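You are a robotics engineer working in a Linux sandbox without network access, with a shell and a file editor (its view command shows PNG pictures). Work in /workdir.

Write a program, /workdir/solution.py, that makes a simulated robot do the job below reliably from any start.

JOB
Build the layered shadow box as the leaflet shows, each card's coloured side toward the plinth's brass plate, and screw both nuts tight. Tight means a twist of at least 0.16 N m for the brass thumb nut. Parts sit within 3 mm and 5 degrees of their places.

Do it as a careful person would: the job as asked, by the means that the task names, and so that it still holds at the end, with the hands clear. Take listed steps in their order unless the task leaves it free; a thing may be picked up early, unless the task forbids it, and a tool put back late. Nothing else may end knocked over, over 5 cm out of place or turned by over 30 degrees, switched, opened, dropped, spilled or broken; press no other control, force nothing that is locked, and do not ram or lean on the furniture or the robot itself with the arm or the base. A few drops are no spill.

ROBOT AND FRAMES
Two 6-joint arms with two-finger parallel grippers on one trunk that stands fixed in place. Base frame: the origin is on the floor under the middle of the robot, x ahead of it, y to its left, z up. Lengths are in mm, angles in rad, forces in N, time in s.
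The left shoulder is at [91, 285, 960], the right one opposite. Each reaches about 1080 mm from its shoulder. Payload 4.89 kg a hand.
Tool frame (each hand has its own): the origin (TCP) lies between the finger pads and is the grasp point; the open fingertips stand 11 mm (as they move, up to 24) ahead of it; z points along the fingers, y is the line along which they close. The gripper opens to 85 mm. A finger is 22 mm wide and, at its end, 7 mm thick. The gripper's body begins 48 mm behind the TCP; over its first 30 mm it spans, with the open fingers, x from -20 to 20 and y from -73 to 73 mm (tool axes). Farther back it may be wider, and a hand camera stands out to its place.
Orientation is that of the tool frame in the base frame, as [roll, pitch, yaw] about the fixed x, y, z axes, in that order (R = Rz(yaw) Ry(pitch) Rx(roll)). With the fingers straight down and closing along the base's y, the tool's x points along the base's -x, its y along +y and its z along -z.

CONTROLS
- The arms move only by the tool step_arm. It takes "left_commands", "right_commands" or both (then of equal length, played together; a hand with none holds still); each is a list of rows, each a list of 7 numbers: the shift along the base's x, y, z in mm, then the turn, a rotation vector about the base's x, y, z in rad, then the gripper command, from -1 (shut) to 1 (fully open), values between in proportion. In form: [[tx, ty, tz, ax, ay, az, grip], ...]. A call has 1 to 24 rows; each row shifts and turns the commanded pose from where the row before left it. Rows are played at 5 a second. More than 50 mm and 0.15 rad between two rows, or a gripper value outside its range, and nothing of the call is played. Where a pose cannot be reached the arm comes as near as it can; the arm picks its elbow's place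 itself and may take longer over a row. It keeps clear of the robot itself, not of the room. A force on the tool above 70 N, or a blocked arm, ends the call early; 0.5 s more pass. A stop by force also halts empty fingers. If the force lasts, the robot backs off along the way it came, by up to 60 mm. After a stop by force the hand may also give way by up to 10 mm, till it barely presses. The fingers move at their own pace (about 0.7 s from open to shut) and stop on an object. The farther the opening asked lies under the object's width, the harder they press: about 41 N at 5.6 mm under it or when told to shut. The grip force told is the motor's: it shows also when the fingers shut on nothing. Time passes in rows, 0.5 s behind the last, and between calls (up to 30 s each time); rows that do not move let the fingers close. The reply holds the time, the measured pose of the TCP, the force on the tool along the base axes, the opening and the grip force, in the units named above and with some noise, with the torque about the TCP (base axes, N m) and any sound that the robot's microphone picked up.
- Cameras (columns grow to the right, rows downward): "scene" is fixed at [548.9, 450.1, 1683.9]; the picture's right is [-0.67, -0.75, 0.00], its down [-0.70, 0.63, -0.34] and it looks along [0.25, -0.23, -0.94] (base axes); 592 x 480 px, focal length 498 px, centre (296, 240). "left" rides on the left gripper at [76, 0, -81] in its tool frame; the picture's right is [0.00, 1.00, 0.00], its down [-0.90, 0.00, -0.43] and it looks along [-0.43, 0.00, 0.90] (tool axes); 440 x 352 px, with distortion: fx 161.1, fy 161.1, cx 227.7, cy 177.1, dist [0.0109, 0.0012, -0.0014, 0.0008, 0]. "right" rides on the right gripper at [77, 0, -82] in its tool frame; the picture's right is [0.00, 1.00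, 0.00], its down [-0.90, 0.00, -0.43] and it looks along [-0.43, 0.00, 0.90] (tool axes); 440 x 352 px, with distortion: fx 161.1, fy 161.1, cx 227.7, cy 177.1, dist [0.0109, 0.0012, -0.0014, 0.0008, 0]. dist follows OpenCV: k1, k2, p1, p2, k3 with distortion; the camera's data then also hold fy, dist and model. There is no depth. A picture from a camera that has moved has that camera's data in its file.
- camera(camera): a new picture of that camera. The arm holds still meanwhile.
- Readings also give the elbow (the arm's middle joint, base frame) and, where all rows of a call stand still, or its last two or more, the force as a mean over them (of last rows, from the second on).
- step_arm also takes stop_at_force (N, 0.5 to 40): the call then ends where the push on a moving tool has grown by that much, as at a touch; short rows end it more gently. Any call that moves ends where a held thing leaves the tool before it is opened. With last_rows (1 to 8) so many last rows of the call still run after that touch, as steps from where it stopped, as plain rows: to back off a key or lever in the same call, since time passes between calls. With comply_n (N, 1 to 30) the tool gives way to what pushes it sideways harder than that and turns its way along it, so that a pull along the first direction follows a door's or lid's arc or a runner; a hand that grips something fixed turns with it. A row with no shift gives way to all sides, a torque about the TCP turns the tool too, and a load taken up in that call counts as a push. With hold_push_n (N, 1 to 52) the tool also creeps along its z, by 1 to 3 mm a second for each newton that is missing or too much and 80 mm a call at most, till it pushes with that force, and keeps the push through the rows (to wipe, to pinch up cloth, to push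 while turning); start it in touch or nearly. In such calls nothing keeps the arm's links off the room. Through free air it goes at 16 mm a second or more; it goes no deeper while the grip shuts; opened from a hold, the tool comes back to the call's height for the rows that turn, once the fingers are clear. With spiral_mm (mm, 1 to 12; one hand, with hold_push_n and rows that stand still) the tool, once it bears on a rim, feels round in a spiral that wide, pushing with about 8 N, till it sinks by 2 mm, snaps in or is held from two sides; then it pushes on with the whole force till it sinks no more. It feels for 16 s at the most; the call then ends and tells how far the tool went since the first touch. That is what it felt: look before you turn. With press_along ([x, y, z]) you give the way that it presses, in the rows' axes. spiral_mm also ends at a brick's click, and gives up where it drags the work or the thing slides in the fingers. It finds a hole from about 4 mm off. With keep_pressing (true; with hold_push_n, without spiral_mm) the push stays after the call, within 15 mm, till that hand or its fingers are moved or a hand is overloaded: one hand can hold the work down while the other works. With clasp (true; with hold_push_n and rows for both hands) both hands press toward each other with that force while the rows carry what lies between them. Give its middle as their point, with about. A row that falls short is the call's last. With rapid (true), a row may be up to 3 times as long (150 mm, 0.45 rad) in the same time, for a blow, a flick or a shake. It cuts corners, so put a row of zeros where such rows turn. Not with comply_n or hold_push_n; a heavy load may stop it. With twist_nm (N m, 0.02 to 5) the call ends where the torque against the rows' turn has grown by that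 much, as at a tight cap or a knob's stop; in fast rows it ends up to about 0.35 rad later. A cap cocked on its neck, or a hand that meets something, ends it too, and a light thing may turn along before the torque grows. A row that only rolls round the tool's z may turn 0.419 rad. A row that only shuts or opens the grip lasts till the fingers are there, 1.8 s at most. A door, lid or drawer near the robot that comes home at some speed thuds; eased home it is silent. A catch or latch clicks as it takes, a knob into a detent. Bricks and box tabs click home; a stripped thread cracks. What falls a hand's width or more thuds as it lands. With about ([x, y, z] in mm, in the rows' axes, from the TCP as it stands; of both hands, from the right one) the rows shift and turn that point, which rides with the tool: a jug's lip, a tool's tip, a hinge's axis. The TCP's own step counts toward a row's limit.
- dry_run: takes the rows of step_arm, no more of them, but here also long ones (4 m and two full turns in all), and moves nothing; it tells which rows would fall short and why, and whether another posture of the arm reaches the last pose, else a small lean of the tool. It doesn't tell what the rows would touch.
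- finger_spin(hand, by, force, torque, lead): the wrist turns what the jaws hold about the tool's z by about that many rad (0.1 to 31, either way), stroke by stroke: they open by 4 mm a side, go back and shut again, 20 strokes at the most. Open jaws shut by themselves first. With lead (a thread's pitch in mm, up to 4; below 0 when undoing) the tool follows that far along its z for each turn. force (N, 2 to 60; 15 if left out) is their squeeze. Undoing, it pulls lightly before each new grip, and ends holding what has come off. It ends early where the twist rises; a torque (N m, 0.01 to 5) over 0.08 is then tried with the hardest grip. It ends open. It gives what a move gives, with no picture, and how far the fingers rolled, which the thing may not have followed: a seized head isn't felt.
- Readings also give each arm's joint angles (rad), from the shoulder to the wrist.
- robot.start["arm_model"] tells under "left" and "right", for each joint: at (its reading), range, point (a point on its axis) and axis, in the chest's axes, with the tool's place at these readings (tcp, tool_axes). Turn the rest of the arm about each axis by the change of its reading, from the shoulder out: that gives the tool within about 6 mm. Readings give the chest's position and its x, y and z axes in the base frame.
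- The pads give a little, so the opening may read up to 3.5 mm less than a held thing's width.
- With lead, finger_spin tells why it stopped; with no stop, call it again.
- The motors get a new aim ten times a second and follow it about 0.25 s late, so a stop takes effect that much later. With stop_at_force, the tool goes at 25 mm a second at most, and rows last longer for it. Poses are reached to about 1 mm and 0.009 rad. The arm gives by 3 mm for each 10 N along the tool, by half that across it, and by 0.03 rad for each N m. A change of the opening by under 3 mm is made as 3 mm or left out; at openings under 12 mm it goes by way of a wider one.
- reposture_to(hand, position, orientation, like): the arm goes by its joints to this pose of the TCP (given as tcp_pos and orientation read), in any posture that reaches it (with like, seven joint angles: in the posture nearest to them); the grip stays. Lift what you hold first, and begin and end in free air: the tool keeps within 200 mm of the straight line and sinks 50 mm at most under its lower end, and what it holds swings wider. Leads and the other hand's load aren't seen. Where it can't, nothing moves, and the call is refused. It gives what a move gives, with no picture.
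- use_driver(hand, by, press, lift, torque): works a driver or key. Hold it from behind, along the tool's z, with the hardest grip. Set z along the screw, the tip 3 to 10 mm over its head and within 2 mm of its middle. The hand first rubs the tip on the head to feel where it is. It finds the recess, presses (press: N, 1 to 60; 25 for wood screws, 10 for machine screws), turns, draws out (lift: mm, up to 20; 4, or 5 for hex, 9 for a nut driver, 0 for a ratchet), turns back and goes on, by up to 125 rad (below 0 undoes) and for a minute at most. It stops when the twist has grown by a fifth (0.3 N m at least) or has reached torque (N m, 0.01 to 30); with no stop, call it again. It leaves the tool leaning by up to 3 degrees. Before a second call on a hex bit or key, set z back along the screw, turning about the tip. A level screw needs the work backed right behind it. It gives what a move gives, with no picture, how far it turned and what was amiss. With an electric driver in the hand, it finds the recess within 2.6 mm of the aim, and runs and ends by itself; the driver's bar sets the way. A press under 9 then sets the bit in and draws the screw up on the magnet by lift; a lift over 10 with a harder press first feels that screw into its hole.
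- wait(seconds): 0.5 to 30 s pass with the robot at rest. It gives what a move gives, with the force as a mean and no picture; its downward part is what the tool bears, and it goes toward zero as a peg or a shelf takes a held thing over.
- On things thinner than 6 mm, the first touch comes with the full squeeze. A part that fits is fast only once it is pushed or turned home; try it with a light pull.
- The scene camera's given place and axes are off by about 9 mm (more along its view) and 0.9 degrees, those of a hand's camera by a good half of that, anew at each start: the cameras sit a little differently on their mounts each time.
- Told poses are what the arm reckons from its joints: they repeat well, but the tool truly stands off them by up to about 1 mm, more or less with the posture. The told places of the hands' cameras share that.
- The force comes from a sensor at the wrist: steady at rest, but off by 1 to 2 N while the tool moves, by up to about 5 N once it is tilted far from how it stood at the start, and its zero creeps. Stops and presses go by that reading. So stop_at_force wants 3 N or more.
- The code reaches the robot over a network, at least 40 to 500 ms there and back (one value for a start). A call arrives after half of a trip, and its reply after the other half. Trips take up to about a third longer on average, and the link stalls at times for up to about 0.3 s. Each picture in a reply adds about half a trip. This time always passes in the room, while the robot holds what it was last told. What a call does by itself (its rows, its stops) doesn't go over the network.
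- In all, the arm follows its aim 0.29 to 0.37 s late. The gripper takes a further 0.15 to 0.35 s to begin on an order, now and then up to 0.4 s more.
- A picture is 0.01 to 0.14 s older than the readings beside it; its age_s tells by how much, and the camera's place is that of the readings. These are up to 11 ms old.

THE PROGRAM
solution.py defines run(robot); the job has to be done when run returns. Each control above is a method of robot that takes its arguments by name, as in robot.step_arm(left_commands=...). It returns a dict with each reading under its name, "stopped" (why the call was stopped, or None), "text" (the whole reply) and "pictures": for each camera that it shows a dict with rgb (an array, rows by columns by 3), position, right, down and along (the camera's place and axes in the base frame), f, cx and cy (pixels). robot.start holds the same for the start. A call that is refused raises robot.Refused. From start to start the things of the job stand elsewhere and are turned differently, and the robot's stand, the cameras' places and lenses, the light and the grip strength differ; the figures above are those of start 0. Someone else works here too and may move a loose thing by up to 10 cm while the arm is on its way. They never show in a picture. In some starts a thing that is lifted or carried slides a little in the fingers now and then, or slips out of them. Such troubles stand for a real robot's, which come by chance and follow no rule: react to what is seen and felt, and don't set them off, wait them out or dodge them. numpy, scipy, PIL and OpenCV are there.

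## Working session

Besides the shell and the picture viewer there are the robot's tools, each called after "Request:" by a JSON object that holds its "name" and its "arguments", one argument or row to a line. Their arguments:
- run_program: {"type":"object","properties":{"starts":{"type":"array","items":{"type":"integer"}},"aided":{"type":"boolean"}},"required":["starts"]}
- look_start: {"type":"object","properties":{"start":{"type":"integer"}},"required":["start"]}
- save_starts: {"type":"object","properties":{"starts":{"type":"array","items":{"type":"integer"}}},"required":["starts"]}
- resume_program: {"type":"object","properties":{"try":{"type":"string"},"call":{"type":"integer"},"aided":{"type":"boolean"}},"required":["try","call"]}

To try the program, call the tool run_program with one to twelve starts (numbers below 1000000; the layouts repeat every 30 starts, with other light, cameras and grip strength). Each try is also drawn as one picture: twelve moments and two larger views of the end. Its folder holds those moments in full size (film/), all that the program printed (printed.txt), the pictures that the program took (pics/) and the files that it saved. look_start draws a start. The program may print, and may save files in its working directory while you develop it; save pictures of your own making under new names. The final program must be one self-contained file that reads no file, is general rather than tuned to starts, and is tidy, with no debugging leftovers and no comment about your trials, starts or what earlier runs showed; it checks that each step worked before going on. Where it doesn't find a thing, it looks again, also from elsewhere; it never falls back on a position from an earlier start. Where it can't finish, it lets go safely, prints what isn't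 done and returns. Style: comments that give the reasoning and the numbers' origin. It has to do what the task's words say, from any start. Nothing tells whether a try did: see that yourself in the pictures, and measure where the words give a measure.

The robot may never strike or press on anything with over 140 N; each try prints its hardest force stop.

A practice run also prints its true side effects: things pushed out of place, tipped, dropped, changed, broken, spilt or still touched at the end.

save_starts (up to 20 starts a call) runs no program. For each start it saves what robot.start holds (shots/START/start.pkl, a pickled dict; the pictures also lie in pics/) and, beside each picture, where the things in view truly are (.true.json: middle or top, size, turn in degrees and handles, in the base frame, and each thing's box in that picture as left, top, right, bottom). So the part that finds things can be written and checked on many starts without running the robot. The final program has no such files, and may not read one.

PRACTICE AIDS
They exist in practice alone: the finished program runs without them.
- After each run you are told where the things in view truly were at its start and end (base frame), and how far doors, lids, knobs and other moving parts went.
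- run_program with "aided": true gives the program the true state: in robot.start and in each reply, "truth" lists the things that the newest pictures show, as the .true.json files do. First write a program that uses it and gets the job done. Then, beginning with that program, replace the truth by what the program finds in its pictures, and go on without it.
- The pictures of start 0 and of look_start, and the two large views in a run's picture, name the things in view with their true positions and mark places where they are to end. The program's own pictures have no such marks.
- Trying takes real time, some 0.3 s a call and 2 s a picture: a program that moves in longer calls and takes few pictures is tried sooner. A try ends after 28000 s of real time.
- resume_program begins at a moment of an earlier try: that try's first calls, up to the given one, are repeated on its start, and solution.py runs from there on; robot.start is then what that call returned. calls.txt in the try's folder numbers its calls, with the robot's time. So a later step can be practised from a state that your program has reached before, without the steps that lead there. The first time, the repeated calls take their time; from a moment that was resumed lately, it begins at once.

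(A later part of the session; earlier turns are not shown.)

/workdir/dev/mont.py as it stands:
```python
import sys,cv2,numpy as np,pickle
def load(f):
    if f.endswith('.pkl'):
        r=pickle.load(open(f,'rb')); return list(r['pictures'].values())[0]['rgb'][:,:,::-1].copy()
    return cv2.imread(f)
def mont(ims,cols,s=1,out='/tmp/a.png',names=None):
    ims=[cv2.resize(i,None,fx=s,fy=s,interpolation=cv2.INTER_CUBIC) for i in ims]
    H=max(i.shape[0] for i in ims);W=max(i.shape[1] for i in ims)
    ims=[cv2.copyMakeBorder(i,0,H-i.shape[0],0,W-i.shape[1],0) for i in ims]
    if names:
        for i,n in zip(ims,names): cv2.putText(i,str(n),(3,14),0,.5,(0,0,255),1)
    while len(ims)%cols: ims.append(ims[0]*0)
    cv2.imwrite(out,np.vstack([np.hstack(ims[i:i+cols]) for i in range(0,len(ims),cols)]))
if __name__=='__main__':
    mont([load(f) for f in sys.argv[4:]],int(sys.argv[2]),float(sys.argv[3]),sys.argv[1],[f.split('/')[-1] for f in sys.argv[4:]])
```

```bash
cd /workdir; cat src/b_vision.py
```

```text
# ------------------------------------------------------------------------------- how things look

# Colours as they show when lit from above, as shares of the cream board's colour.
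PAINTS = {
    "board": (1.0, 1.0, 1.0), "table": (0.72, 0.57, 0.45), "holder": (0.84, 0.70, 0.57),
    "wall": (1.04, 0.96, 0.85), "walnut": (0.50, 0.40, 0.35), "brass": (0.79, 0.63, 0.29),
    "steel": (0.78, 0.81, 0.90), "paper": (1.05, 1.07, 1.13), "card's back": (0.87, 0.89, 0.94),
    "yellow card": (1.18, 1.09, 0.80), "pink card": (1.02, 0.68, 0.88),
    "purple card": (0.57, 0.45, 0.84), "blue card": (0.36, 0.57, 1.0),
    "green card": (0.29, 0.55, 0.43), "black card": (0.32, 0.34, 0.38),
    "clear pane": (0.86, 0.94, 1.02), "sun": (1.2, 0.68, 0.33),
}
SIDE_LIGHT = np.array([0.64, 0.62, 0.585])      # what an upright face gets: less, and warmer


def lit(paint, up):
    """How the paint shows on a face whose normal has this upward part."""
    return paint * (SIDE_LIGHT + up * (1 - SIDE_LIGHT))


def likeness(colours, expected):
    """From 0 to 1, how well colours pass for the expected ones; hue counts more than brightness."""
    light = np.maximum((colours * expected).sum(-1) / (expected * expected).sum(-1), 0.01)
    hue = norm(colours - light[..., None] * expected, axis=-1) / (0.015 + 0.03 * colours.mean(-1))
    return 1 / (1 + hue ** 4 / 4 + (2 * np.log(light)) ** 4)


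class Outline:
    """Points along a thing's edges, each with the two faces that meet there.

    point and tangent are (n, 3). normal and span are (n, 2, 3): for each face, the way out of
    it and the way across it. paint is (n, 2, 3): the thing's colour, and that of its +y side.
    """

    def __init__(self, *arrays):
        self.arrays = arrays
        self.point, self.tangent, self.normal, self.span, self.paint = arrays

    def __getitem__(self, index):
        return Outline(*(array[index] for array in self.arrays))

    def __add__(self, other):
        return Outline(*map(np.concatenate, zip(self.arrays, other.arrays)))

    def top(self):
        return self[self.point[:, 2] == self.point[:, 2].max()]


def prism(corners, bottom, top, paint, rim, step=5.0, hole=False):
    """Outline of an upright prism on corners given anticlockwise; its ends are rim wide."""
    corners = np.c_[corners, np.zeros(len(corners))][::-1 if hole else 1]
    sides = np.roll(corners, -1, 0) - corners
    outward = np.cross(unit(sides), Z)
    rows = []

    def line(start, way, normals, spans):
        count = max(1, round(norm(way) / step))
        rows.extend((start + (k + 0.5) / count * way, unit(way), normals, spans, [PAINTS[paint]] * 2)
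                    for k in range(count))

    for k, (corner, side, out) in enumerate(zip(corners, sides, outward)):
        for level, up in ((top, Z), (bottom, -Z)):
            line(corner + level * Z, side, (up, out), (-rim * out, (bottom - top) * up))
        if np.cross(sides[k - 1], side)[2] > 0:
            line(corner + bottom * Z, (top - bottom) * Z, (outward[k - 1], out), (-sides[k - 1], side))
    return Outline(*map(np.array, zip(*rows)))


def oblong(x0, x1, y0, y1):
    return [(x0, y0), (x1, y0), (x1, y1), (x0, y1)]


def circle(radius, x=0.0, count=8):
    angles = np.arange(count) * 2 * np.pi / count
    return np.c_[x + radius * np.cos(angles), radius * np.sin(angles)]


def wall_outline():
    """Of the grooves, only their flared mouths in the top are seen from all sides."""
    teeth = [(x, y + aside) for y in GROOVE_PITCH * np.arange(-3, 4)
             for x, aside in ((10, -4.4), (4, -4.4), (4, 4.4), (10, 4.4))]
    back = [(10, 52), (4, 52), (4, 56), (-10, 56), (-10, -56), (4, -56), (4, -52), (10, -52)]
    comb = prism(back + teeth, 0, WALL_HEIGHT, "wall", 14)
    block = prism(back, 0, WALL_HEIGHT, "wall", 14, 7)
    bore = prism(circle(3.5, -3), 0, WALL_HEIGHT, "wall", 7, hole=True)
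    return block[block.point[:, 2] < WALL_HEIGHT] + comb.top() + bore.top()


# The lower edge of each card's window, from left to right as seen from its coloured side.
SKYLINES = {
    "pink card": [(-52, 57), (-25, 73), (-9, 57), (1, 62), (21, 50), (38, 59), (52, 53)],
    "purple card": [(-52, 51), (-28, 51), (22, 37), (52, 47)],
    "blue card": [(-52, 29), (11, 29), (17, 63), (27, 29), (52, 29)],
    "green card": [(-52, 29), (-43, 29), (-34, 70), (-22, 24), (52, 19)],
    "black card": [(-52, 15), (52, 15)],
}


def card_outline(name):
    """The rim and the front are coloured; the bars around a window are 10 mm wide."""
    card = prism(oblong(-62, 62, 0, CARD_HEIGHT), -1.5, 1.5, name, 10)
    if name in SKYLINES:
        card += prism(SKYLINES[name] + [(52, 88.5), (-52, 88.5)], -1.5, 1.5, name, 10, 8, hole=True)
    if name == "yellow card":       # only its painted sun tells top from bottom
        sun = prism(circle(11, 30, 12) + (0, 71), 0, 1.5, "sun", 11).top()
        sun.normal[:, 1], sun.span[:, 1] = sun.normal[:, 0], sun.span[:, 0]
        card += sun
    if name != "clear pane":
        card.paint[:, 1] = PAINTS["card's back"]
    upright = turn(X, 90)[:3, :3].round()
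    return Outline(*(array @ upright.T for array in card.arrays[:4]), card.paint)


OUTLINES = {
    "board": prism(oblong(-180, 180, -255, 255), -99, 0, "board", 50, 12).top(),
    "table": prism(oblong(-200, 400, -280, 340), -99, 0, "table", 20, 15).top(),
    "leaflet": prism(oblong(0, 297, -210, 210), -99, 0, "paper", 8, 15).top(),
    "holder": prism(oblong(-44, 44, -10, 10), 0, 14, "holder", 8, 8).top(),
    "pin": prism(circle(2.5, 0, 4), 0, 20, "holder", 2, 10),
    "plinth": (prism(oblong(-88, 88, -62, 62), 0, PLINTH_TOP, "walnut", 50)
               + prism(circle(2.5, -ROD_X, 4), PLINTH_TOP, ROD_TOP, "steel", 2, 20)
               + prism(circle(2.5, ROD_X, 4), PLINTH_TOP, ROD_TOP, "steel", 2, 20)),
    "wall": wall_outline(),
    "roof": (prism(oblong(-88, 88, -62, 62), 0, ROOF_THICKNESS, "walnut", 14)
             + prism(oblong(-50, 50, 9, 48), 0, ROOF_THICKNESS, "walnut", 14, hole=True)
             + prism(oblong(-50, 50, -48, -9), 0, ROOF_THICKNESS, "walnut", 14, hole=True)),
    "nut": prism(circle(12), NUT_COLLAR, NUT_HEIGHT, "brass", 9),
    **{name: card_outline(name) for name in LAYERS},
}


# ------------------------------------------------------------------------------- pictures


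class Camera:
    """What all pictures of one camera share: how it truly sits, and its colour cast."""

    def __init__(self):
        self.pose = np.eye(4)       # in the frame of the camera as it is told
        self.white = np.array([0.68, 0.65, 0.58])       # the board's colour in its pictures


# Points on edges in a picture: the index of the pose, the place in the camera's frame, how many
# pixels a step along each camera axis moves the point inward across its edge, how many pixels
# wide the face inside is, and that face's colour.
Edges = collections.namedtuple("Edges", "pose seen pull width colour")


class View:
    """One picture, freed of lens distortion, with the boxes of what the arms put in its way."""

    def __init__(self, picture, camera, blinds):
        self.camera, self.blinds = camera, blinds
        self.known = self.depth = None      # the last boxes asked about, and depths found for them
        self.told = frame(picture["position"], picture["along"], picture["right"])
        self.focal, self.middle = picture["f"], np.array([picture["cx"], picture["cy"]])
        self.size = np.array(picture["rgb"].shape[1::-1])
        lens, ideal = (np.array([[self.focal, 0, picture["cx"]], [0, fy, picture["cy"]], [0, 0, 1]])
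                       for fy in (picture["fy"], self.focal))
        maps = cv2.initUndistortRectifyMap(lens, np.array(picture["dist"], float), None, ideal,
                                           tuple(self.size), cv2.CV_32FC1)
        # Blur spreads light, so edges stay in place only once the picture's gamma is undone.
        light = (picture["rgb"].astype(np.float32) / 255) ** 2.2
        self.light = cv2.remap(light, *maps, cv2.INTER_CUBIC).clip(0, 1)
        self.smooth = cv2.GaussianBlur(self.light ** (1 / 2.2), (0, 0), 0.6)
        self.heeded = np.ones(self.size[::-1], np.uint8)

    def ignoring(self, lines, blinds):
        """The same picture, but blind within two pixels of those lines that are in sight."""
        seen, view = carry(inv(self.pose), lines), copy.copy(self)
        ends = self.project(seen[self.shows(seen.mean(1), blinds)])
        view.heeded = cv2.polylines(self.heeded.copy(), list(np.rint(ends).astype(np.int32)), False, 0, 3)
        return view

    @property
    def pose(self):
        return self.told @ self.camera.pose

    def project(self, seen):
        """Pixels of points given in the camera's frame."""
        return self.middle + self.focal * seen[..., :2] / np.maximum(seen[..., 2:], 1.0)

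    def rays(self, pixels):
        """The ways, in the base frame and 1 mm deep, in which these pixels look."""
        return np.c_[(pixels - self.middle) / self.focal, np.ones(len(pixels))] @ self.pose[:3, :3].T

    def colours(self, pixels):
        pixels = np.clip(np.rint(pixels).astype(int), 0, self.size - 1)
        return self.smooth[pixels[..., 1], pixels[..., 0]] / self.camera.white

    def shows(self, seen, blinds):
        """Which of these points are in the picture and behind none of the boxes."""
        pixels = self.project(seen)
        inside = (seen[:, 2] > 25) & ((pixels > 15) & (pixels < self.size - 15)).all(1)
        if blinds is not self.known:
            self.known, self.depth = blinds, np.zeros(self.size.prod())
        cells = (np.rint(pixels[inside] / 1.5) @ (1, self.size[0])).astype(int)
        new = np.unique(cells[self.depth[cells] == 0])
        rays = self.rays(1.5 * np.c_[new % self.size[0], new // self.size[0]])
        boxes = Boxes.join([self.blinds, blinds])
        boxes.half += 1.0
        self.depth[new] = boxes.hit(self.pose[:3, 3], rays)
        columns, rows = np.rint(pixels[inside]).astype(int).T
        inside[inside] = (self.depth[cells] > seen[inside, 2] - 7) & (self.heeded[rows, columns] > 0)
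        return inside

    def edges(self, outline, poses, blinds):
        """The outline's points that make clear edges in this picture, for an array of poses."""
        rel = inv(self.pose) @ poses
        sight = outline.point - inv(rel)[:, None, :3, 3]
        facing = np.einsum("nki,hni->hnk", outline.normal, sight) < 0
        pose, point = np.nonzero(facing.any(2))
        sight, facing, spin = sight[pose, point], facing[pose, point], rel[pose, :3, :3]
        plane = np.cross(sight, outline.tangent[point])
        seen, pull = (np.einsum("pij,pj->pi", spin, v) for v in (sight, plane))
        scale = self.focal / np.maximum(seen[:, 2:] * norm(pull[:, :2], axis=1, keepdims=True), 1e-6)
        wide = np.einsum("pki,pi->pk", outline.span[point], plane * scale)
        # An edge must not point at the camera, and a crease is blurred into the next edge
        # unless both its faces are some pixels wide.
        good = norm(plane, axis=1) > 0.25 * norm(sight, axis=1)
        good &= ~facing.all(1) | (abs(wide).min(1) > 3.5)
        good[good] = self.shows(seen[good], blinds)
        pose, point, seen, pull, wide, facing = (a[good] for a in (pose, point, seen, pull * scale, wide, facing))
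        # The colour is judged on the wider face; past a narrow one lies the hidden one's opposite.
        face = np.arange(len(pose)), np.argmax(np.minimum(abs(wide), 4) + 0.1 * facing, axis=1)
        normal = outline.normal[point][face] * np.where(facing[face], 1, -1)[:, None]
        up = (normal * poses[pose, 2, :3]).sum(1, keepdims=True).clip(0, 1)
        # Colour is blurred more than brightness, so a face under 4 pixels wide looks greyer.
        wide, paint = wide[face][:, None], outline.paint[point, (normal[:, 1] > 0.5).astype(int)]
        paint += (paint.mean(1, keepdims=True) - paint) * np.clip(0.5 - abs(wide) / 8, 0, 0.35)
        return Edges(pose, seen, pull * np.sign(wide), abs(wide[:, 0]), lit(paint, up))

    def beside(self, edges, reach):
        """The colours up to reach pixels inside, and that far outside, each edge."""
        pixels, inward = self.project(edges.seen), unit(edges.pull[:, :2])
        return (self.colours(pixels + np.minimum(edges.width / 2, reach)[:, None] * inward),
                self.colours(pixels - reach * inward))

    def offsets(self, edges, reach):
        """How many pixels inward of each point the picture's edge lies, and from 0 to 1 how
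        clear that edge is. Of the edges within reach, one with the right colour inside wins."""
        steps = np.arange(-reach - 1, reach + 1.1, 0.5)
        inward = unit(edges.pull[:, None, :2])
        line = self.project(edges.seen)[:, None] + steps[:, None] * inward
        profile = sum(cv2.remap(self.light, (line + k * inward[..., ::-1] * (1, -1)).astype(np.float32),
                                None, cv2.INTER_CUBIC) for k in (-1, 0, 1)) / 3
        slope = norm(profile[:, 2:] - profile[:, :-2], axis=2)
        before, here, after = slope[:, :-2], slope[:, 1:-1], slope[:, 2:]
        places = steps[2:-2] + 0.25 * (before - after) / np.minimum(before + after - 2 * here, -1e-9)
        contrast = np.where((here >= before) & (here >= after), here, 0.0)
        contrast /= np.sqrt(profile[:, 2:-2].mean(2).clip(0.01))    # grain makes about 0.03
        inside = self.colours(line[:, 2:-2] + np.minimum(edges.width / 2, 2)[:, None, None] * inward)
        match = 0.2 + 0.8 * likeness(inside, edges.colour[:, None])
        best = np.argmax(np.sqrt(contrast) * match * np.exp(-0.5 * (steps[2:-2] / reach) ** 2), axis=1)
        best = np.arange(len(best)), best
        return places[best].clip(-reach - 1, reach + 1), match[best] * (contrast[best] / 0.15 - 0.2).clip(0, 1)

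    def strokes(self, paint, place):
        """The ends, in pixels, of straight edges that have this paint on their right. Those
        that are long and near the place are preferred."""
        detector = cv2.createLineSegmentDetector(quant=1.0)
        red, green, blue = np.moveaxis(self.smooth / self.camera.white, 2, 0)
        found = [detector.detect(np.uint8(np.clip(200 * image, 0, 255)))[0]
                 for image in (green, blue, 0.6 + 2 * (red - green), 0.6 + 2 * (blue - green))]
        ends = np.vstack([np.zeros((0, 1, 4))] + [some for some in found if some is not None]).reshape(-1, 2, 2)
        ends = np.vstack([ends, ends[:, ::-1]])
        way = ends[:, 1] - ends[:, 0]
        beside = self.colours(ends[:, :1] + np.array([[0.25], [0.5], [0.75]]) * way[:, None]
                              + 2.5 * unit(way)[:, None, ::-1] * (-1, 1))
        match = np.max([likeness(beside, lit(paint, up)) for up in (0.2, 0.9)], axis=0).mean(1)
        aside = norm(np.cross(unit(self.rays(ends.mean(1))), place - self.pose[:3, 3]), axis=1)
        merit = match ** 2 * norm(way, axis=1).clip(0, 40)
        best = np.argsort(-merit / (1 + (aside / 120) ** 2))
        return ends[best[merit[best] > 4][:120]]

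    def oblongs(self, ends, width, height):
        """Poses of the middle of an oblong of this size, with its -y side toward the camera,
        for each three of these strokes that may bound it.

        The first and the third edge are parallel, so they run along the line that their planes
        of sight share. The second is square to that, and its known length gives the distance.
        """
        start, end = (unit(self.rays(ends[:, k])) for k in (0, 1))
        plane = unit(np.cross(start, end))
        corner = np.cross(plane[:, None], plane)
        square, corner = norm(corner, axis=2), unit(corner)
        gaps = norm(corner - end[:, None], axis=2), norm(corner - start, axis=2)
        length = norm(end - start, axis=1)
        follows = ((square > 0.3) & (np.maximum(*gaps) < 0.25)
                   & (gaps[0] + 0.6 * length[:, None] < norm(corner - start[:, None], axis=2))
                   & (gaps[1] + 0.6 * length < norm(corner - end, axis=2)))
        a, b, c = np.nonzero(follows[:, :, None] & follows)
        p, q = corner[a, b], corner[b, c]
        inward = unit(np.cross(plane[a], plane[c]))
        inward *= np.sign((inward * plane[b]).sum(1, keepdims=True))
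        along = unit(np.cross(inward, plane[b]))
        along *= np.sign((np.cross(p, along) * plane[b]).sum(1, keepdims=True))
        far = (np.cross(along, q) * plane[b]).sum(1, keepdims=True) / norm(np.cross(p, q), axis=1, keepdims=True)
        away = np.cross(along, inward)
        away *= np.sign((away * p).sum(1, keepdims=True))
        poses = []
        for base, side, x in ((width, height, along), (height, width, inward)):
            poses.append(shift(self.pose[:3, 3] - base * far * p + (base * along + side * inward) / 2))
            poses[-1][:, :3, :3] = np.stack([x, away, np.cross(x, away)], 2)
        return np.concatenate(poses)


# ------------------------------------------------------------------------------- matching


def evidence(views, outline, poses, blinds, reach=2.0):
    """For each pose, the sum of what speaks for it, and the number of points in sight.

    A point counts 1 if the colour inside it is right and differs from that outside it.
    """
    total, count = np.zeros((2, len(poses)))
    for view in views:
        edges = view.edges(outline, poses, blinds)
        inside, outside = view.beside(edges, reach)
        match = likeness(inside, edges.colour)
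        edge = np.clip(norm(inside - outside, axis=1) / 0.15, 0, 1)
        total += np.bincount(edges.pose, 0.15 * match + 0.1 * edge + 0.75 * match * edge, len(poses))
        count += np.bincount(edges.pose, minlength=len(poses))
    return total, count


def merit_of(views, outline, poses, blinds, reach=2.0):
    """Evidence beyond what chance gives, so that more points in sight are no gain as such."""
    total, count = evidence(views, outline, poses, blinds, reach)
    return total - 0.25 * count


def nudge(twist):
    """Poses for shifts along, and turns about, a frame's own axes."""
    return shift(twist[..., :3]) @ turn(twist[..., 3:])


def climb(rate, poses, slack, middle, dice, effort=300):
    """Improve each pose by random steps about this middle, first as large as the slack and
    then ever smaller, while rate(poses, reach) looks ever more closely. Best first."""
    for size in (1.0, 0.8, 0.6, 0.45, 0.3, 0.2, 0.15, 0.1):
        twists = size * dice.normal(size=(len(poses), max(24, effort // len(poses)), 6)) * slack
        twists *= dice.random(twists.shape) < 0.6
        twists[:, 0] = 0
        steps = nudge(twists.reshape(-1, 6)).reshape(len(poses), -1, 4, 4)
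        tries = poses[:, None] @ shift(middle) @ steps @ shift(-middle)
        merit = rate(tries.reshape(-1, 4, 4), 2 + 0.3 * size * max(slack[:3])).reshape(len(poses), -1)
        poses = tries[np.arange(len(poses)), merit.argmax(1)]
    return poses[np.argsort(-merit.max(1))]


def lever(points, pull):
    """How far small shifts and turns of a frame move points in it across their edges."""
    return np.hstack([pull, np.radians(np.cross(points, pull))])


def fit(views, things, loose, scenery, reaches=(3, 2, 1.5, 1.5)):
    """Move cameras and things until the things' edges lie on the pictures' edges.

    loose maps each tuple of cameras or things that may move as one to its slack: how far it is
    likely to be off along and about the first one's axes. scenery is all that may be in the
    way. Each round of weighted least squares looks for edges within its reach, in pixels.
    """
    slack = np.concatenate([np.array(amounts, float) for amounts in loose.values()])
    begun = {member: member.pose for group in loose for member in group}
    state = np.zeros(len(slack))
    for reach in reaches:
        parts = []
        for view, thing in itertools.product(views, things):
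            blinds = Boxes.join([other.boxes for other in scenery if other is not thing])
            edges = view.edges(OUTLINES[thing.name], thing.pose[None], blinds)
            seen, pull = edges.seen, edges.pull
            rows = np.zeros((len(seen), len(loose), 6))
            for k, group in enumerate(loose):
                if view.camera in group:
                    rows[:, k] = -lever(seen, pull)
                elif thing in group:
                    back = inv(group[0].pose) @ view.pose
                    rows[:, k] = lever(carry(back, seen), pull @ back[:3, :3].T)
            if len(seen):
                parts.append((rows.reshape(len(seen), -1) * slack, *view.offsets(edges, reach)))
        if not parts:
            return
        matrix, offsets, clearness = map(np.concatenate, zip(*parts))
        step = np.zeros(len(state))
        for _ in range(6):
            miss = (offsets - matrix @ step) / (0.25 * reach)
            weight = clearness / (1 + miss ** 2)
            normal = matrix.T @ (weight[:, None] * matrix) + np.eye(len(state))
            step = np.linalg.solve(normal, matrix.T @ (weight * offsets) - state)
        state += step
        for member, pose in begun.items():
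            member.pose = pose
        for group, twist in zip(loose, (state * slack).reshape(-1, 6)):
            move = begun[group[0]] @ nudge(twist) @ inv(begun[group[0]])
            for member in group:
                member.pose = move @ member.pose


# ------------------------------------------------------------------------------- brass


def brass_shares(view):
    """For each pixel, from 0 to 1, how much of it shows brass.

    Green exceeds blue by 0.37 of their sum in brass and by 0.13 in the table. At a patch's
    blurred rim, the green that the background does not explain is compared with that inside.
    """
    def near(values, where, reach):
        total, count = (cv2.GaussianBlur(np.float32(a), (0, 0), reach) for a in (values * where, where))
        return (total + 1e-6) / (count + 1e-6)

    _, green, blue = np.moveaxis(view.smooth / view.camera.white, 2, 0)
    core = np.uint8(green - blue > 0.24 * (green + blue) + 0.015)
    core = cv2.morphologyEx(core, cv2.MORPH_OPEN, np.ones((3, 3)))      # dark seams look yellow too
    rim = cv2.dilate(core, np.ones((5, 5))) > 0
    green, blue = green ** 2.2, blue ** 2.2
    excess = green - blue * np.clip(near(green, ~rim, 3) / near(blue, ~rim, 3), 0.8, 2)
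    return rim * np.clip(excess / near(excess, core, 1.5), 0, 1)


class Brass:
    """The pixels around a place, to be compared with how a nut would fill them.

    Shiny brass shows no steady edges, but it is yellower than the board and the table, and
    the nut's hole is dark. Pixels that have something yellow behind them do not count.
    """

    def __init__(self, views, place, blinds, yellow):
        grid = np.array(list(itertools.product(np.arange(-25, 25.1, 1.25), repeat=2)))
        grid = grid[norm(grid, axis=1) <= 25]
        parts = []
        for view in views:
            eye, seen = view.pose[:3, 3], carry(inv(view.pose), place)
            scale = view.focal / max(seen[2], 25.0)
            pixels = view.project(seen) + scale * grid
            rays = unit(view.rays(pixels))
            depth = Boxes.join([view.blinds, blinds]).hit(eye, rays)
            good = ((pixels > 8) & (pixels < view.size - 8)).all(1) & (seen[2] > 25)
            good &= (depth > norm(seen) - 20) & (yellow.hit(eye, rays) > depth + 5)
            brass, green = (cv2.remap(np.float32(image), np.float32(pixels[None]), None, cv2.INTER_LINEAR)[0]
                            for image in (brass_shares(view), view.smooth[..., 1]))
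            brass = np.clip(5 * (brass - 0.5), -1, 1)
            usual = np.median(green[good & (brass > 0)]) if (good & (brass > 0)).any() else 0.01
            dark = np.clip((0.75 - green / usual) / 0.3, 0, 1)
            weight = np.full(len(grid), min(1.25 * scale, 1.0) ** 2)
            parts.append(np.c_[np.tile(eye - place, (len(grid), 1)), rays, depth, brass, dark, weight][good])
        self.place, table = place, np.vstack(parts).astype(np.float32)
        self.eyes, self.rays = table[:, :3], table[:, 3:6]
        self.depth, self.brass, self.dark, self.weight = table[:, 6:].T

    def fill(self, poses):
        """For each pose, which pixels show the nut, and which of them its hole."""
        axis, foot = (a.astype(np.float32) for a in (poses[:, :3, 2], poses[:, :3, 3] - self.place))
        level = axis @ self.eyes.T - (axis * foot).sum(1, keepdims=True)
        rise = axis @ self.rays.T + 1e-6
        # The squared distance of a ray's point from the nut's axis is a t^2 + 2 b t + c.
        a = np.maximum(1 - rise ** 2, 1e-6)
        b = (self.eyes * self.rays).sum(1) - foot @ self.rays.T - level * rise
        c = (self.eyes ** 2).sum(1) - 2 * foot @ self.eyes.T + (foot ** 2).sum(1, keepdims=True) - level ** 2
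        ends = [(height - level) / rise for height in (0, NUT_COLLAR, NUT_HEIGHT)]
        filled = False
        for radius, low, high in ((6, *ends[:2]), (12, *ends[1:])):
            root = np.sqrt(np.maximum(b * b - a * (c - radius ** 2), 0))
            enter = np.maximum((-b - root) / a, np.minimum(low, high))
            filled |= (enter < np.minimum((root - b) / a, np.maximum(low, high))) & (enter < self.depth + 1)
        near = np.minimum(ends[0], ends[2])
        return filled, filled & ((a * near + 2 * b) * near + c < 3 ** 2)

    def rate(self, poses, _=None):
        filled, hole = self.fill(poses)
        return filled @ (self.weight * self.brass) + hole @ (self.weight * (4 * self.dark - 1 - self.brass))

    def support(self, pose):
        """The share, of all pixels that are brass or should be, of those that are both."""
        filled, brass = self.fill(pose[None])[0][0], self.brass > 0
        return self.weight[filled & brass].sum() / max(self.weight[filled | brass].sum(), 40)


class Ground:
    """The heights around a place, millimetre by millimetre, for resting a nut on them."""

    SKIN = np.vstack([np.c_[circle(radius, count=20), np.full(20, height)] for radius, height in (
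        (6, 0), (9, NUT_COLLAR), (12, NUT_COLLAR), (12, NUT_HEAD), (12, NUT_HEIGHT), (7, NUT_HEIGHT))])

    def __init__(self, place, blinds):
        above = place + np.c_[np.indices((81, 81)).reshape(2, -1).T - 40, np.full(81 * 81, 200)]
        self.place = place
        height = 200 - blinds.hit(above, 0 * above - Z).clip(0, 500).reshape(81, 81)
        self.height = cv2.erode(height, np.ones((3, 3)))        # edges are known to a millimetre only

    def lift(self, poses):
        """How far the nut has to rise from each pose to just touch the ground."""
        points = self.SKIN @ poses[:, :3, :3].transpose(0, 2, 1) + (poses[:, None, :3, 3] - self.place)
        index = np.clip(np.rint(points[..., :2]).astype(int) + 40, 0, 80)
        return (self.height[index[..., 0], index[..., 1]] - points[..., 2]).max(1)

    def rest(self, poses):
        return shift(0, 0, self.lift(poses)) @ poses

    def wobble(self, poses):
        """From 0 to 1, how readily the nut would sink by tipping about its centre of mass."""
        tips = shift(9.2 * Z) @ turn(np.array([X, Y, -X, -Y]), 5) @ shift(-9.2 * Z)
        sink = self.lift(poses) - np.min([self.lift(poses @ tip) for tip in tips], axis=0)
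        return np.clip(sink / 0.3 - 0.3, 0, 1)


class Bed:
    """What lies around a place on the table, in 4 mm cells, for resting a flat part on it."""

    SHAPE = np.array([125, 125, 70])

    def __init__(self, kind, place, blinds):
        slab, (width, thickness, height) = SLABS[kind]
        faces = list(itertools.product(np.linspace(-width, width, 10) / 2, {0} if thickness < 5 else (
            -thickness / 2, thickness / 2), np.linspace(-height, height, 9) / 2))
        corners = np.array(list(itertools.product((-1, 1), repeat=3)))
        self.skin = np.vstack([carry(slab, faces), *map(carry, SOLIDS[kind].frames, corners * SOLIDS[kind].half[:, None])])
        self.corner = place - (250, 250, 18)
        cells = self.corner + 4.0 * np.indices(self.SHAPE).reshape(3, -1).T
        self.room = blinds.distance(cells).reshape(self.SHAPE)
        above = cells[::self.SHAPE[2]] + 400 * Z
        self.height = (above[:, 2] - blinds.hit(above, 0 * above - Z).clip(0, 500)).reshape(self.SHAPE[:2])

    def cells(self, poses):
        points = self.skin @ poses[:, :3, :3].transpose(0, 2, 1) + poses[:, None, :3, 3]
        return points, np.clip(np.rint((points - self.corner) / 4).astype(int), 0, self.SHAPE - 1).T

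    def rest(self, poses):
        """The poses raised or lowered to where the part would come down from above."""
        points, (x, y, _) = self.cells(poses)
        return shift(0, 0, (self.height[x, y].T - points[..., 2]).max(1)) @ poses

    def overhang(self, poses, play):
        """How far the part's middle lies beyond all places where it comes this near to something."""
        points, cells = self.cells(poses)
        touching = self.room[tuple(cells)].T < play
        spokes = (points - points[:, :-8].mean(1, keepdims=True))[..., :2] @ circle(1.0).T
        return -np.where(touching[..., None], spokes, -100).max(1).min(1)
```

```bash
cd /workdir; cat dev/b5.py; echo ------; cat dev/b6.py; echo ------; cat dev/spy.py; echo -----; cat dev/drop.py dev/want.py; echo ----; cat dev/bench.py
```

```text
"""cases of try 025 and the older ones, with true poses"""
import re
exec(open('/workdir/dev/bench.py').read())
def span(run,name,a,n): return (run,tuple(range(a,a+n)),name)
NEW=[span('025_start302','purple card',37,5),span('025_start310','purple card',28,7),span('025_start305','purple card',31,5),span('025_start314','green card',38,5),span('025_start316','blue card',59,5),span('025_start300','blue card',52,2)]
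for r in('307','321','300','302','316'):
    L=open(f'/workdir/runs/025_start{r}/log.txt').read().split('DROP ')[1:]
    for seg in L:
        name=seg.split(' row')[0]; m=re.search(r'#(\d+) match_closely',seg)
        if m and 'hunt_fallen' in seg and (r,name[:4]) not in(('302','purp'),('316','blue')): NEW.append(span('025_start'+r,name,int(m[1])-4,5))
MORE+=NEW
------
exec(open('/workdir/dev/b5.py').read())
for lab,S,p,V,close,T in cases(eval(sys.argv[1])):
    V=V+close; t=time.time(); m=np.array((0,0,HH[p.kind]/2)); Fa=Fallen(S,p); Fa.take_stock(V); t0=time.time()-t
    e=norm((Fa.toppled@shift(m))[:,:3,3]-T['centre'],axis=1); P=Fa.match(V,[]); U=Fa.unexplained(V); best=p.pose; s=f'{S.support([p],U):.2f} close {S.support([p],U[-2:]):.2f} odds {Fa.likelihood():.2f}'
    er=norm(carry(best,m)-T['centre']); riv=[q for q in P if norm(carry(q-best,m))>15][:1]
    if riv: p.pose=riv[0]; s+=f' riv {S.support([p],U):.2f}'
    print(lab,'BAD' if er>5 else '',f'err {er:.0f} tilt {tilt_of(best):.0f}/{T["tilt"]:.0f} n {len(e)//1000}k/{(e<8).sum()} sup',s,f'{t0:.0f}+{time.time()-t-t0:.0f}s',flush=True)
------


# ---- development only: logging and picture saving
import pickle, time
_print = print
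def log(*a):
    with open('log.txt', 'a') as f: _print(*a, file=f)
def print(*a):
    log('PRINT', *a); _print(*a)
np.set_printoptions(precision=1, suppress=True, linewidth=200)
_NAMES = {'yellow':'yellow card','pink':'pink card','purple':'purple card','blue':'blue card','green':'green card','black':'black card','pane':'clear pane'}
def _tname(t):
    for k in ('plinth','wall','roof','nut'):
        if k in t['name']: return k
    for k in _NAMES:
        if k in t['name']: return _NAMES[k]
_truth = []
def _vs(th):
    h = {'plinth':141,'wall':101,'card':100,'roof':38,'nut':15}.get(th.kind, 0); mid = carry(th.pose, (0, 0, h / 2))
    s = f"{th.name} {mid} yaw {yaw_of(th.pose):.1f} tilt {tilt_of(th.pose):.1f}"
    c = [t for t in _truth if _tname(t) == th.name]
    if c:
        t = min(c, key=lambda t: norm(t['centre'] - mid)); s += f" | err {mid - t['centre']} yaw {t['yaw']} tilt {t['tilt']}"
    return s
_look = Sight.look
_count = [0]
def look(self, hand='left'):
    import inspect
    _S[0] = self
    w = self.world; rb = w.robot; tag = [f.function for f in inspect.stack()[1:7] if f.function not in ('look_from', 'look_at', 'wrapped', '<listcomp>', '<lambda>')][0]
    class R:
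        def camera(s, camera):
            s.r = rb.camera(camera=camera); return s.r
    w.robot = R()
    try: v = _look(self, hand); r = w.robot.r
    finally: w.robot = rb
    d = dict(r); d['state'] = {k: x for k, x in w.readings.items() if k not in ('pictures', 'text', 'truth')}
    d['things'] = [(t.name, t.kind, t.pose.copy()) for t in w.things]; d['load'] = w.things.index(w.left.load) if w.left.load else None; d['hold'] = w.left.hold
    d['built'] = {w.things.index(t): s for t, s in w.built.items()}; d['cameras'] = {k: (c.pose, c.white) for k, c in self.cameras.items()}
    pickle.dump(d, open(f'{_count[0]:03d}_{tag}_{hand}.pkl', 'wb')); v.number = _count[0]; _count[0] += 1
    _truth[:] = r.get('truth', [])
    return v
Sight.look = look
def _wrap(cls, name, before=False):
    f = getattr(cls, name, None)
    if f is None: return
    def wrapped(self, *a, **k):
        w = self.world; t0 = time.time(); out = 'raised'
        th = next((x for x in a if isinstance(x, Thing)), None) or next((x.part for x in a if isinstance(x, Grasps)), None) or w.left.load
        try:
            out = f(self, *a, **k); return out
        finally:
            o = round(out, 1) if isinstance(out, float) else (out[0][-22:], round(out[1], 1)) if isinstance(out, tuple) else out if isinstance(out, (bool, np.bool_, str)) else ''
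            log(f"t={w.readings['t']:.0f} #{_count[0]-1} {name} {o} {_vs(th) if th else ''} sup {getattr(self,'last',0):.2f} {np.round(np.hstack(self.__dict__.pop('dbg')),2).tolist() if 'dbg' in self.__dict__ else ''} ({time.time()-t0:.0f}s)")
    setattr(cls, name, wrapped)
_support = Sight.support
_bs = Brass.support
def bs(self, pose):
    _S[0].last = _bs(self, pose); return _S[0].last
Brass.support = bs
_S = [None]
def support(self, things, views):
    s = _support(self, things, views); self.last = max(s, getattr(self, 'last', 0)) if _in_refit[0] else s; return s
_in_refit = [False]
_refit = Sight.refit
def refit(self, *a, **k):
    self.last = 0; _in_refit[0] = True
    try: return _refit(self, *a, **k)
    finally: _in_refit[0] = False
Sight.refit = refit
Sight.support = support
for _n in ('match', 'calibrate', 'confirm', 'check_load', 'height_over_seat', 'find_again', 'calibrate_right', 'measure_hold'): _wrap(Sight, _n)
for _n in ("rake", 'thread', 'thread_roof', 'stage_nut', 'press_home', 'spin'): _wrap(Job, _n)
_grip = Job.grip
def grip(self, arm, g):
    try: _grip(self, arm, g)
    finally:
        if not g.by_top and g.part.kind != 'nut' or self.world.astray(g.part):
            log(f"t={self.world.readings['t']:.0f} GRIP {arm.hand} {g.part.name} top={g.by_top} w={g.width} tip {norm(between(g.tool, inv(g.hold))[1]):.0f} at {carry(inv(g.hold), fingertip(0) * Z)} z {g.pose[:3, 2] * 10} left {between(arm.pose, g.pose)[0]} opening {arm.opening} F {np.array(arm.reading('ft_force'))}")
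Job.grip = grip
_take = Arm.take
_seen = {}
def take(self, reply):
    if 'first touch' in reply.get('text', ''): log('   spiral', reply['text'][:0], np.array(reply[self.hand + '_tcp_pos']))
    if reply.get('stopped') and 'torque asked' not in reply['stopped']: log(f"   t={reply['t']} stopped: {reply['stopped'][:90]} tcp {np.array(reply[self.hand + '_tcp_pos'])}")
    return _take(self, reply)
Arm.take = take

def _guard(f):
    def run(robot):
        try: f(robot)
        except Exception as e:
            import traceback; log(traceback.format_exc()); _print('CRASH', repr(e)[:100])
    return run
run = _guard(run)
_build = Job.build
def build(self):
    try: _build(self)
    except (GiveUp, Trouble): raise
    except Exception as e:
        import traceback; log(traceback.format_exc()); _print('CRASH', repr(e)[:100]); raise
Job.build = build
for _n in ('match_closely', 'hunt_fallen', 'hunt'): _wrap(Sight, _n)
-----

# ---- development only: lets parts fall at a random moment of the carry, to practise the recovery
_dice = np.random.default_rng(int(time.time() * 1000) % 2 ** 31)
_armed = [None]
_play = Arm.play
def play(self, rows, **options):
    if _armed[0] is not None and self.load is _armed[0] and len(rows) > 6 and not options and self.hand == 'left':
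        _armed[0] = None
        k = int(_dice.integers(1, len(rows) - 1)); self.asked = GRIP_WIDTH[self.load.kind] + 9
        rows = [list(r) for r in rows[:k + 2]]
        for r in rows[k - 1:]: r[6] = self.asked / 42.5 - 1
        load, self.load = self.load, None
        _play(self, rows + self.rows() * 2); load.pose = self.pose @ self.hold
        log('DROP', load.name, 'row', k, 'foot', load.place)
        raise Slipped(f'the {load.name} was dropped')
    return _play(self, rows, **options)
Arm.play = play
_take_part = Job.take
def _take2(self, grasp):
    _take_part(self, grasp)
    if WANT(grasp.part): _armed[0] = grasp.part
Job.take = _take2

_dropped = collections.Counter()
_p = {'wall': 0.15, 'card': 0.4, 'roof': 0.3, 'nut': 0}
def WANT(part):
    _dropped[part] += 1
    return _dropped[part] == 1 and _dice.random() < _p[part.kind] * (1.8 if 'pane' in part.name else 1)
Job.fit_nut = lambda *a: None
----
"""all fallen-part pictures with truth: CASES = [(label, S, part, views, truth)]"""
exec(open('/workdir/dev/falls.py').read())
MORE=[('022_start210',(23,24),'pink card'),('022_start219',(44,45),'green card'),('022_start223',(11,12),'wall'),('022_start223',(30,31),'yellow card'),('022_start223',(53,54),'blue card'),('022_start223',(76,77),'clear pane'),('022_start232',(18,19),'yellow card'),('023_start246',(28,29),'purple card'),('023_start249',(37,38),'blue card'),('023_start249',(41,42),'blue card'),('023_start249',(46,47),'blue card'),('023_start257',(59,60),'roof'),('024_start283',(28,29),'purple card'),('024_start286',(38,39),'green card'),('024_start279',(22,23),'yellow card'),('024_start283',(28,29,30,31),'purple card'),('022_start210',(23,24,25,26),'pink card'),('022_start223',(76,77,78,79),'clear pane')]
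def cases(which=None):
    items=list(fall_cases('runs/021*'))+MORE
    for k,c in enumerate(items):
        if which and k not in which: continue
        if len(c)>3:
            S,p,vs=load_fall(c); p.dropped=p.pose; yield f'{k} {c[0][-3:]} {c[2][:6]}',S,p,vs[:2],vs[2:],dict(centre=c[3],yaw=c[4],tilt=c[5])
        else:
            run,ns,name=c; V=[load_case(glob.glob(f'/workdir/runs/{run}/{n:03d}_*.pkl')[0]) for n in ns]; S=sight_of(V[0])
            for v in V: v.camera=S.cameras['left']
            S.world.built={t:s for t,s in S.world.built.items() if t.name!=name}
            p=[t for t in S.world.things if t.name==name][0]
            p.dropped=p.pose
            T=[t for v in V[::-1] for t in v.d['truth'] if t_kind(t)[1]==name]
            yield f'{k} {run[-3:]} {name[:6]}',S,p,V,[],min(T,key=lambda t:norm(t['centre']-p.place))
def desc(p,th): return f"{carry(p,(0,0,HH[th.kind]/2)).round(0)} y{yaw_of(p):.0f} t{tilt_of(p):.0f}"
def true_pose(S,p,V,T):
    m=np.array((0,0,HH[p.kind]/2)); P=[]
    for az in range(0,360,15):
        R=turn(np.array([np.cos(np.radians(az)),np.sin(np.radians(az)),0]),T['tilt'])
        for s in np.arange(0,360,3.):
            q=R@turn(Z,s)
            if abs((yaw_of(q)-T['yaw']+180)%360-180)<2 or (abs(q[2,0])>.9 and s%9==0): P.append(shift(T['centre'])@q@shift(-m))
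    P=np.array(P); rate=S.rater(p,V); P=P[np.argsort(-rate(P,3.))[:3]]
    return climb(rate,P,1.5*LOOSE,m,S.dice)[0]
```

```bash
cd /workdir; cat /tmp/m.py | head -30; export OMP_NUM_THREADS=1 OPENBLAS_NUM_THREADS=1; python /tmp/m.py 3 025_start310:28,29,30,31,32,33; cat dev/falls.py | head -30; cat dev/lab.py | head -60
```

```text
import sys,glob,pickle,cv2,numpy as np
ims=[]
for a in sys.argv[2:]:
    run,n=a.split(':')
    for k in n.split(','):
        f=glob.glob(f'/workdir/runs/{run}/{int(k):03d}_*.pkl')[0]; d=pickle.load(open(f,'rb')); im=list(d['pictures'].values())[0]['rgb'][...,::-1].copy()
        cv2.putText(im,f'{run[-3:]}:{k}',(4,14),0,.5,(0,255,255),1); ims.append(im)
c=int(sys.argv[1])
while len(ims)%c: ims.append(0*ims[0])
cv2.imwrite('/tmp/v.png',np.vstack([np.hstack(ims[i:i+c]) for i in range(0,len(ims),c)]))
"""fallen-part cases: (run, first picture, name, truth)"""
exec(open('/workdir/dev/lab.py').read())
import re
def fall_cases(pattern='runs/02[1-9]_start*'):
    out=[]
    for r in sorted(glob.glob('/workdir/'+pattern)):
        if not os.path.exists(r+'/log.txt'): continue
        L=open(r+'/log.txt').read()
        for m in re.finditer(r'DROP (.*?) row \d+ foot \[(.*?)\]\nFALLEN (.*?) first (\d+) \(\[(.*?)\], (.*?), (.*?)\)',L):
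            out.append((r,int(m[4]),m[3],np.array(eval(m[5])),float(m[6]),float(m[7]),np.array(m[2].split(),float)))
    return out
def load_fall(c):
    r,n,name=c[:3]
    fs=[glob.glob(f'{r}/{k:03d}_*.pkl') for k in range(n,n+5)]; fs=[f[0] for f in fs if f and ('wide' in f[0] or 'close' in f[0])]
    vs=[load_case(f) for f in fs]; S=sight_of(vs[0]); w=S.world
    for v in vs: v.camera=S.cameras['left']
    part=min((t for t in w.things if t.name==name),key=lambda t:norm((t.place-c[6])[:2]))
    return S,part,vs
def mid_of(p): return carry(p.pose,(0,0,HH[p.kind]/2))
"""offline lab: loads the sources and saved pictures with truth"""
import sys,glob,pickle,time,os,numpy as np,cv2
sys.path.insert(0,'/workdir/dev')
from mont import mont
np.set_printoptions(precision=2,suppress=True,linewidth=200)
for _f in ('a_base','b_vision','b_sight','c_job'): exec(compile(open(f'/workdir/src/{_f}.py').read(),_f,'exec'))
if not hasattr(Thing,'outline'): Thing.outline=property(lambda s:OUTLINES[s.name])
NAMES={'yellow':'yellow card','pink':'pink card','purple':'purple card','blue':'blue card','green':'green card','black':'black card','pane':'clear pane'}
HH={'plinth':141,'wall':101,'card':100,'roof':38,'nut':15}
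def t_kind(t):
    n=t['name']
    for k in ('plinth','wall','roof','nut'):
        if k in n: return k,k
    for k in NAMES:
        if k in n: return 'card',NAMES[k]
    return None,None
def t_pose(t):
    k,_=t_kind(t); h=HH[k]; R=turn(Z,t['yaw']); c=np.array(t['centre'],float)
    if k=='nut' and t['tilt']>3: R=turn(X,-t['tilt']) if t['tilt']>80 and c[1]>515 else turn(Y,-t['tilt'])
    P=shift(c)@R@shift(0,0,-h/2)
    for z in (749,740,769,870,878):
        if t['tilt']<=3 and abs(P[2,3]-z)<1.1: P[2,3]=z
    return P
def tool_pose(st,h):
    P=shift(st[h+'_tcp_pos']); P[:3,:3]=Rotation.from_euler('xyz',st[h+'_orientation']).as_matrix(); return P
def blinds_of(st):
    return Boxes.join([gripper_boxes(st[h+'_opening']).at(tool_pose(st,h)) for h in('left','right')])
def load_view(f,cams):
    d=pickle.load(open(f,'rb')); c,p=list(d['pictures'].items())[0]
    v=View(p,cams.setdefault(c,Camera()),blinds_of(d['state'])); v.d=d; v.name=f.split('/')[-1][:-4]; return v
RUNS=sorted(glob.glob("/workdir/runs/01[01]_start*"))
def true_things(views):
    T={}
    for v in views:
        for t in v.d['truth']:
            k,n=t_kind(t)
            if k and not any(x.name==n and norm(x.place-t_pose(t)[:3,3])<8 for x in T.values()): T[len(T)]=Thing(n,k,t_pose(t))
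    T=list(T.values()); y=[t for t in T if 'yellow' in t.name][0]; B=shift(y.place[0],y.place[1]-182,749)
    T+=[Thing('board','board',B)]+[Thing('holder','holder',B@shift(x,yy,0)@turn(Z,-90)) for x,yy in((-70,182),(0,182),(70,182),(140,182),(5,-182),(72,-182),(140,-182))]
    return T+[Thing('table','table',B@shift(0,0,-9)),Thing('leaflet','leaflet',B@shift(188.5,0,-9)@turn(Y,-60))]
def draw(v,things,s=3,others=(),reach=2):
    im=cv2.resize((v.light**(1/2.2)*255).astype(np.uint8)[...,::-1],None,fx=s,fy=s,interpolation=cv2.INTER_CUBIC).copy()
    for t in things:
        e=v.edges(OUTLINES[t.name],t.pose[None],Boxes.join([o.boxes for o in (*things,*others) if o is not t])); seen=e.seen
        if not len(seen): continue
        o,c=v.offsets(e,reach)
        for p,oo,cc in zip(v.project(seen),o,c):
            cv2.circle(im,tuple(np.round(((p+.5)*s-.5)*4).astype(int).tolist()),4,(0,255,0) if abs(oo)<.6 and cc>.1 else (0,0,255),-1,cv2.LINE_AA,2)
    return im
def twist_of(P): return np.r_[P[:3,3],Rotation.from_matrix(P[:3,:3]).as_rotvec(degrees=True)]
class Replay:
    """stands in for the robot: hands out the saved pictures in order"""
    def __init__(s,files): s.files=list(files); s.start=None
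    def camera(s,camera):
        d=pickle.load(open(s.files.pop(0),'rb')); s.world.readings=d['state']; s.d=d; return d
def replay_sight(files):
    rb=Replay(files); w=World(rb); rb.world=w; S=Sight(w); w.left.travel=lambda *a:None; return S
def err(x,T,up=None):
    c=[t for t in T if t.name==x.name]
    if not c: return None
```

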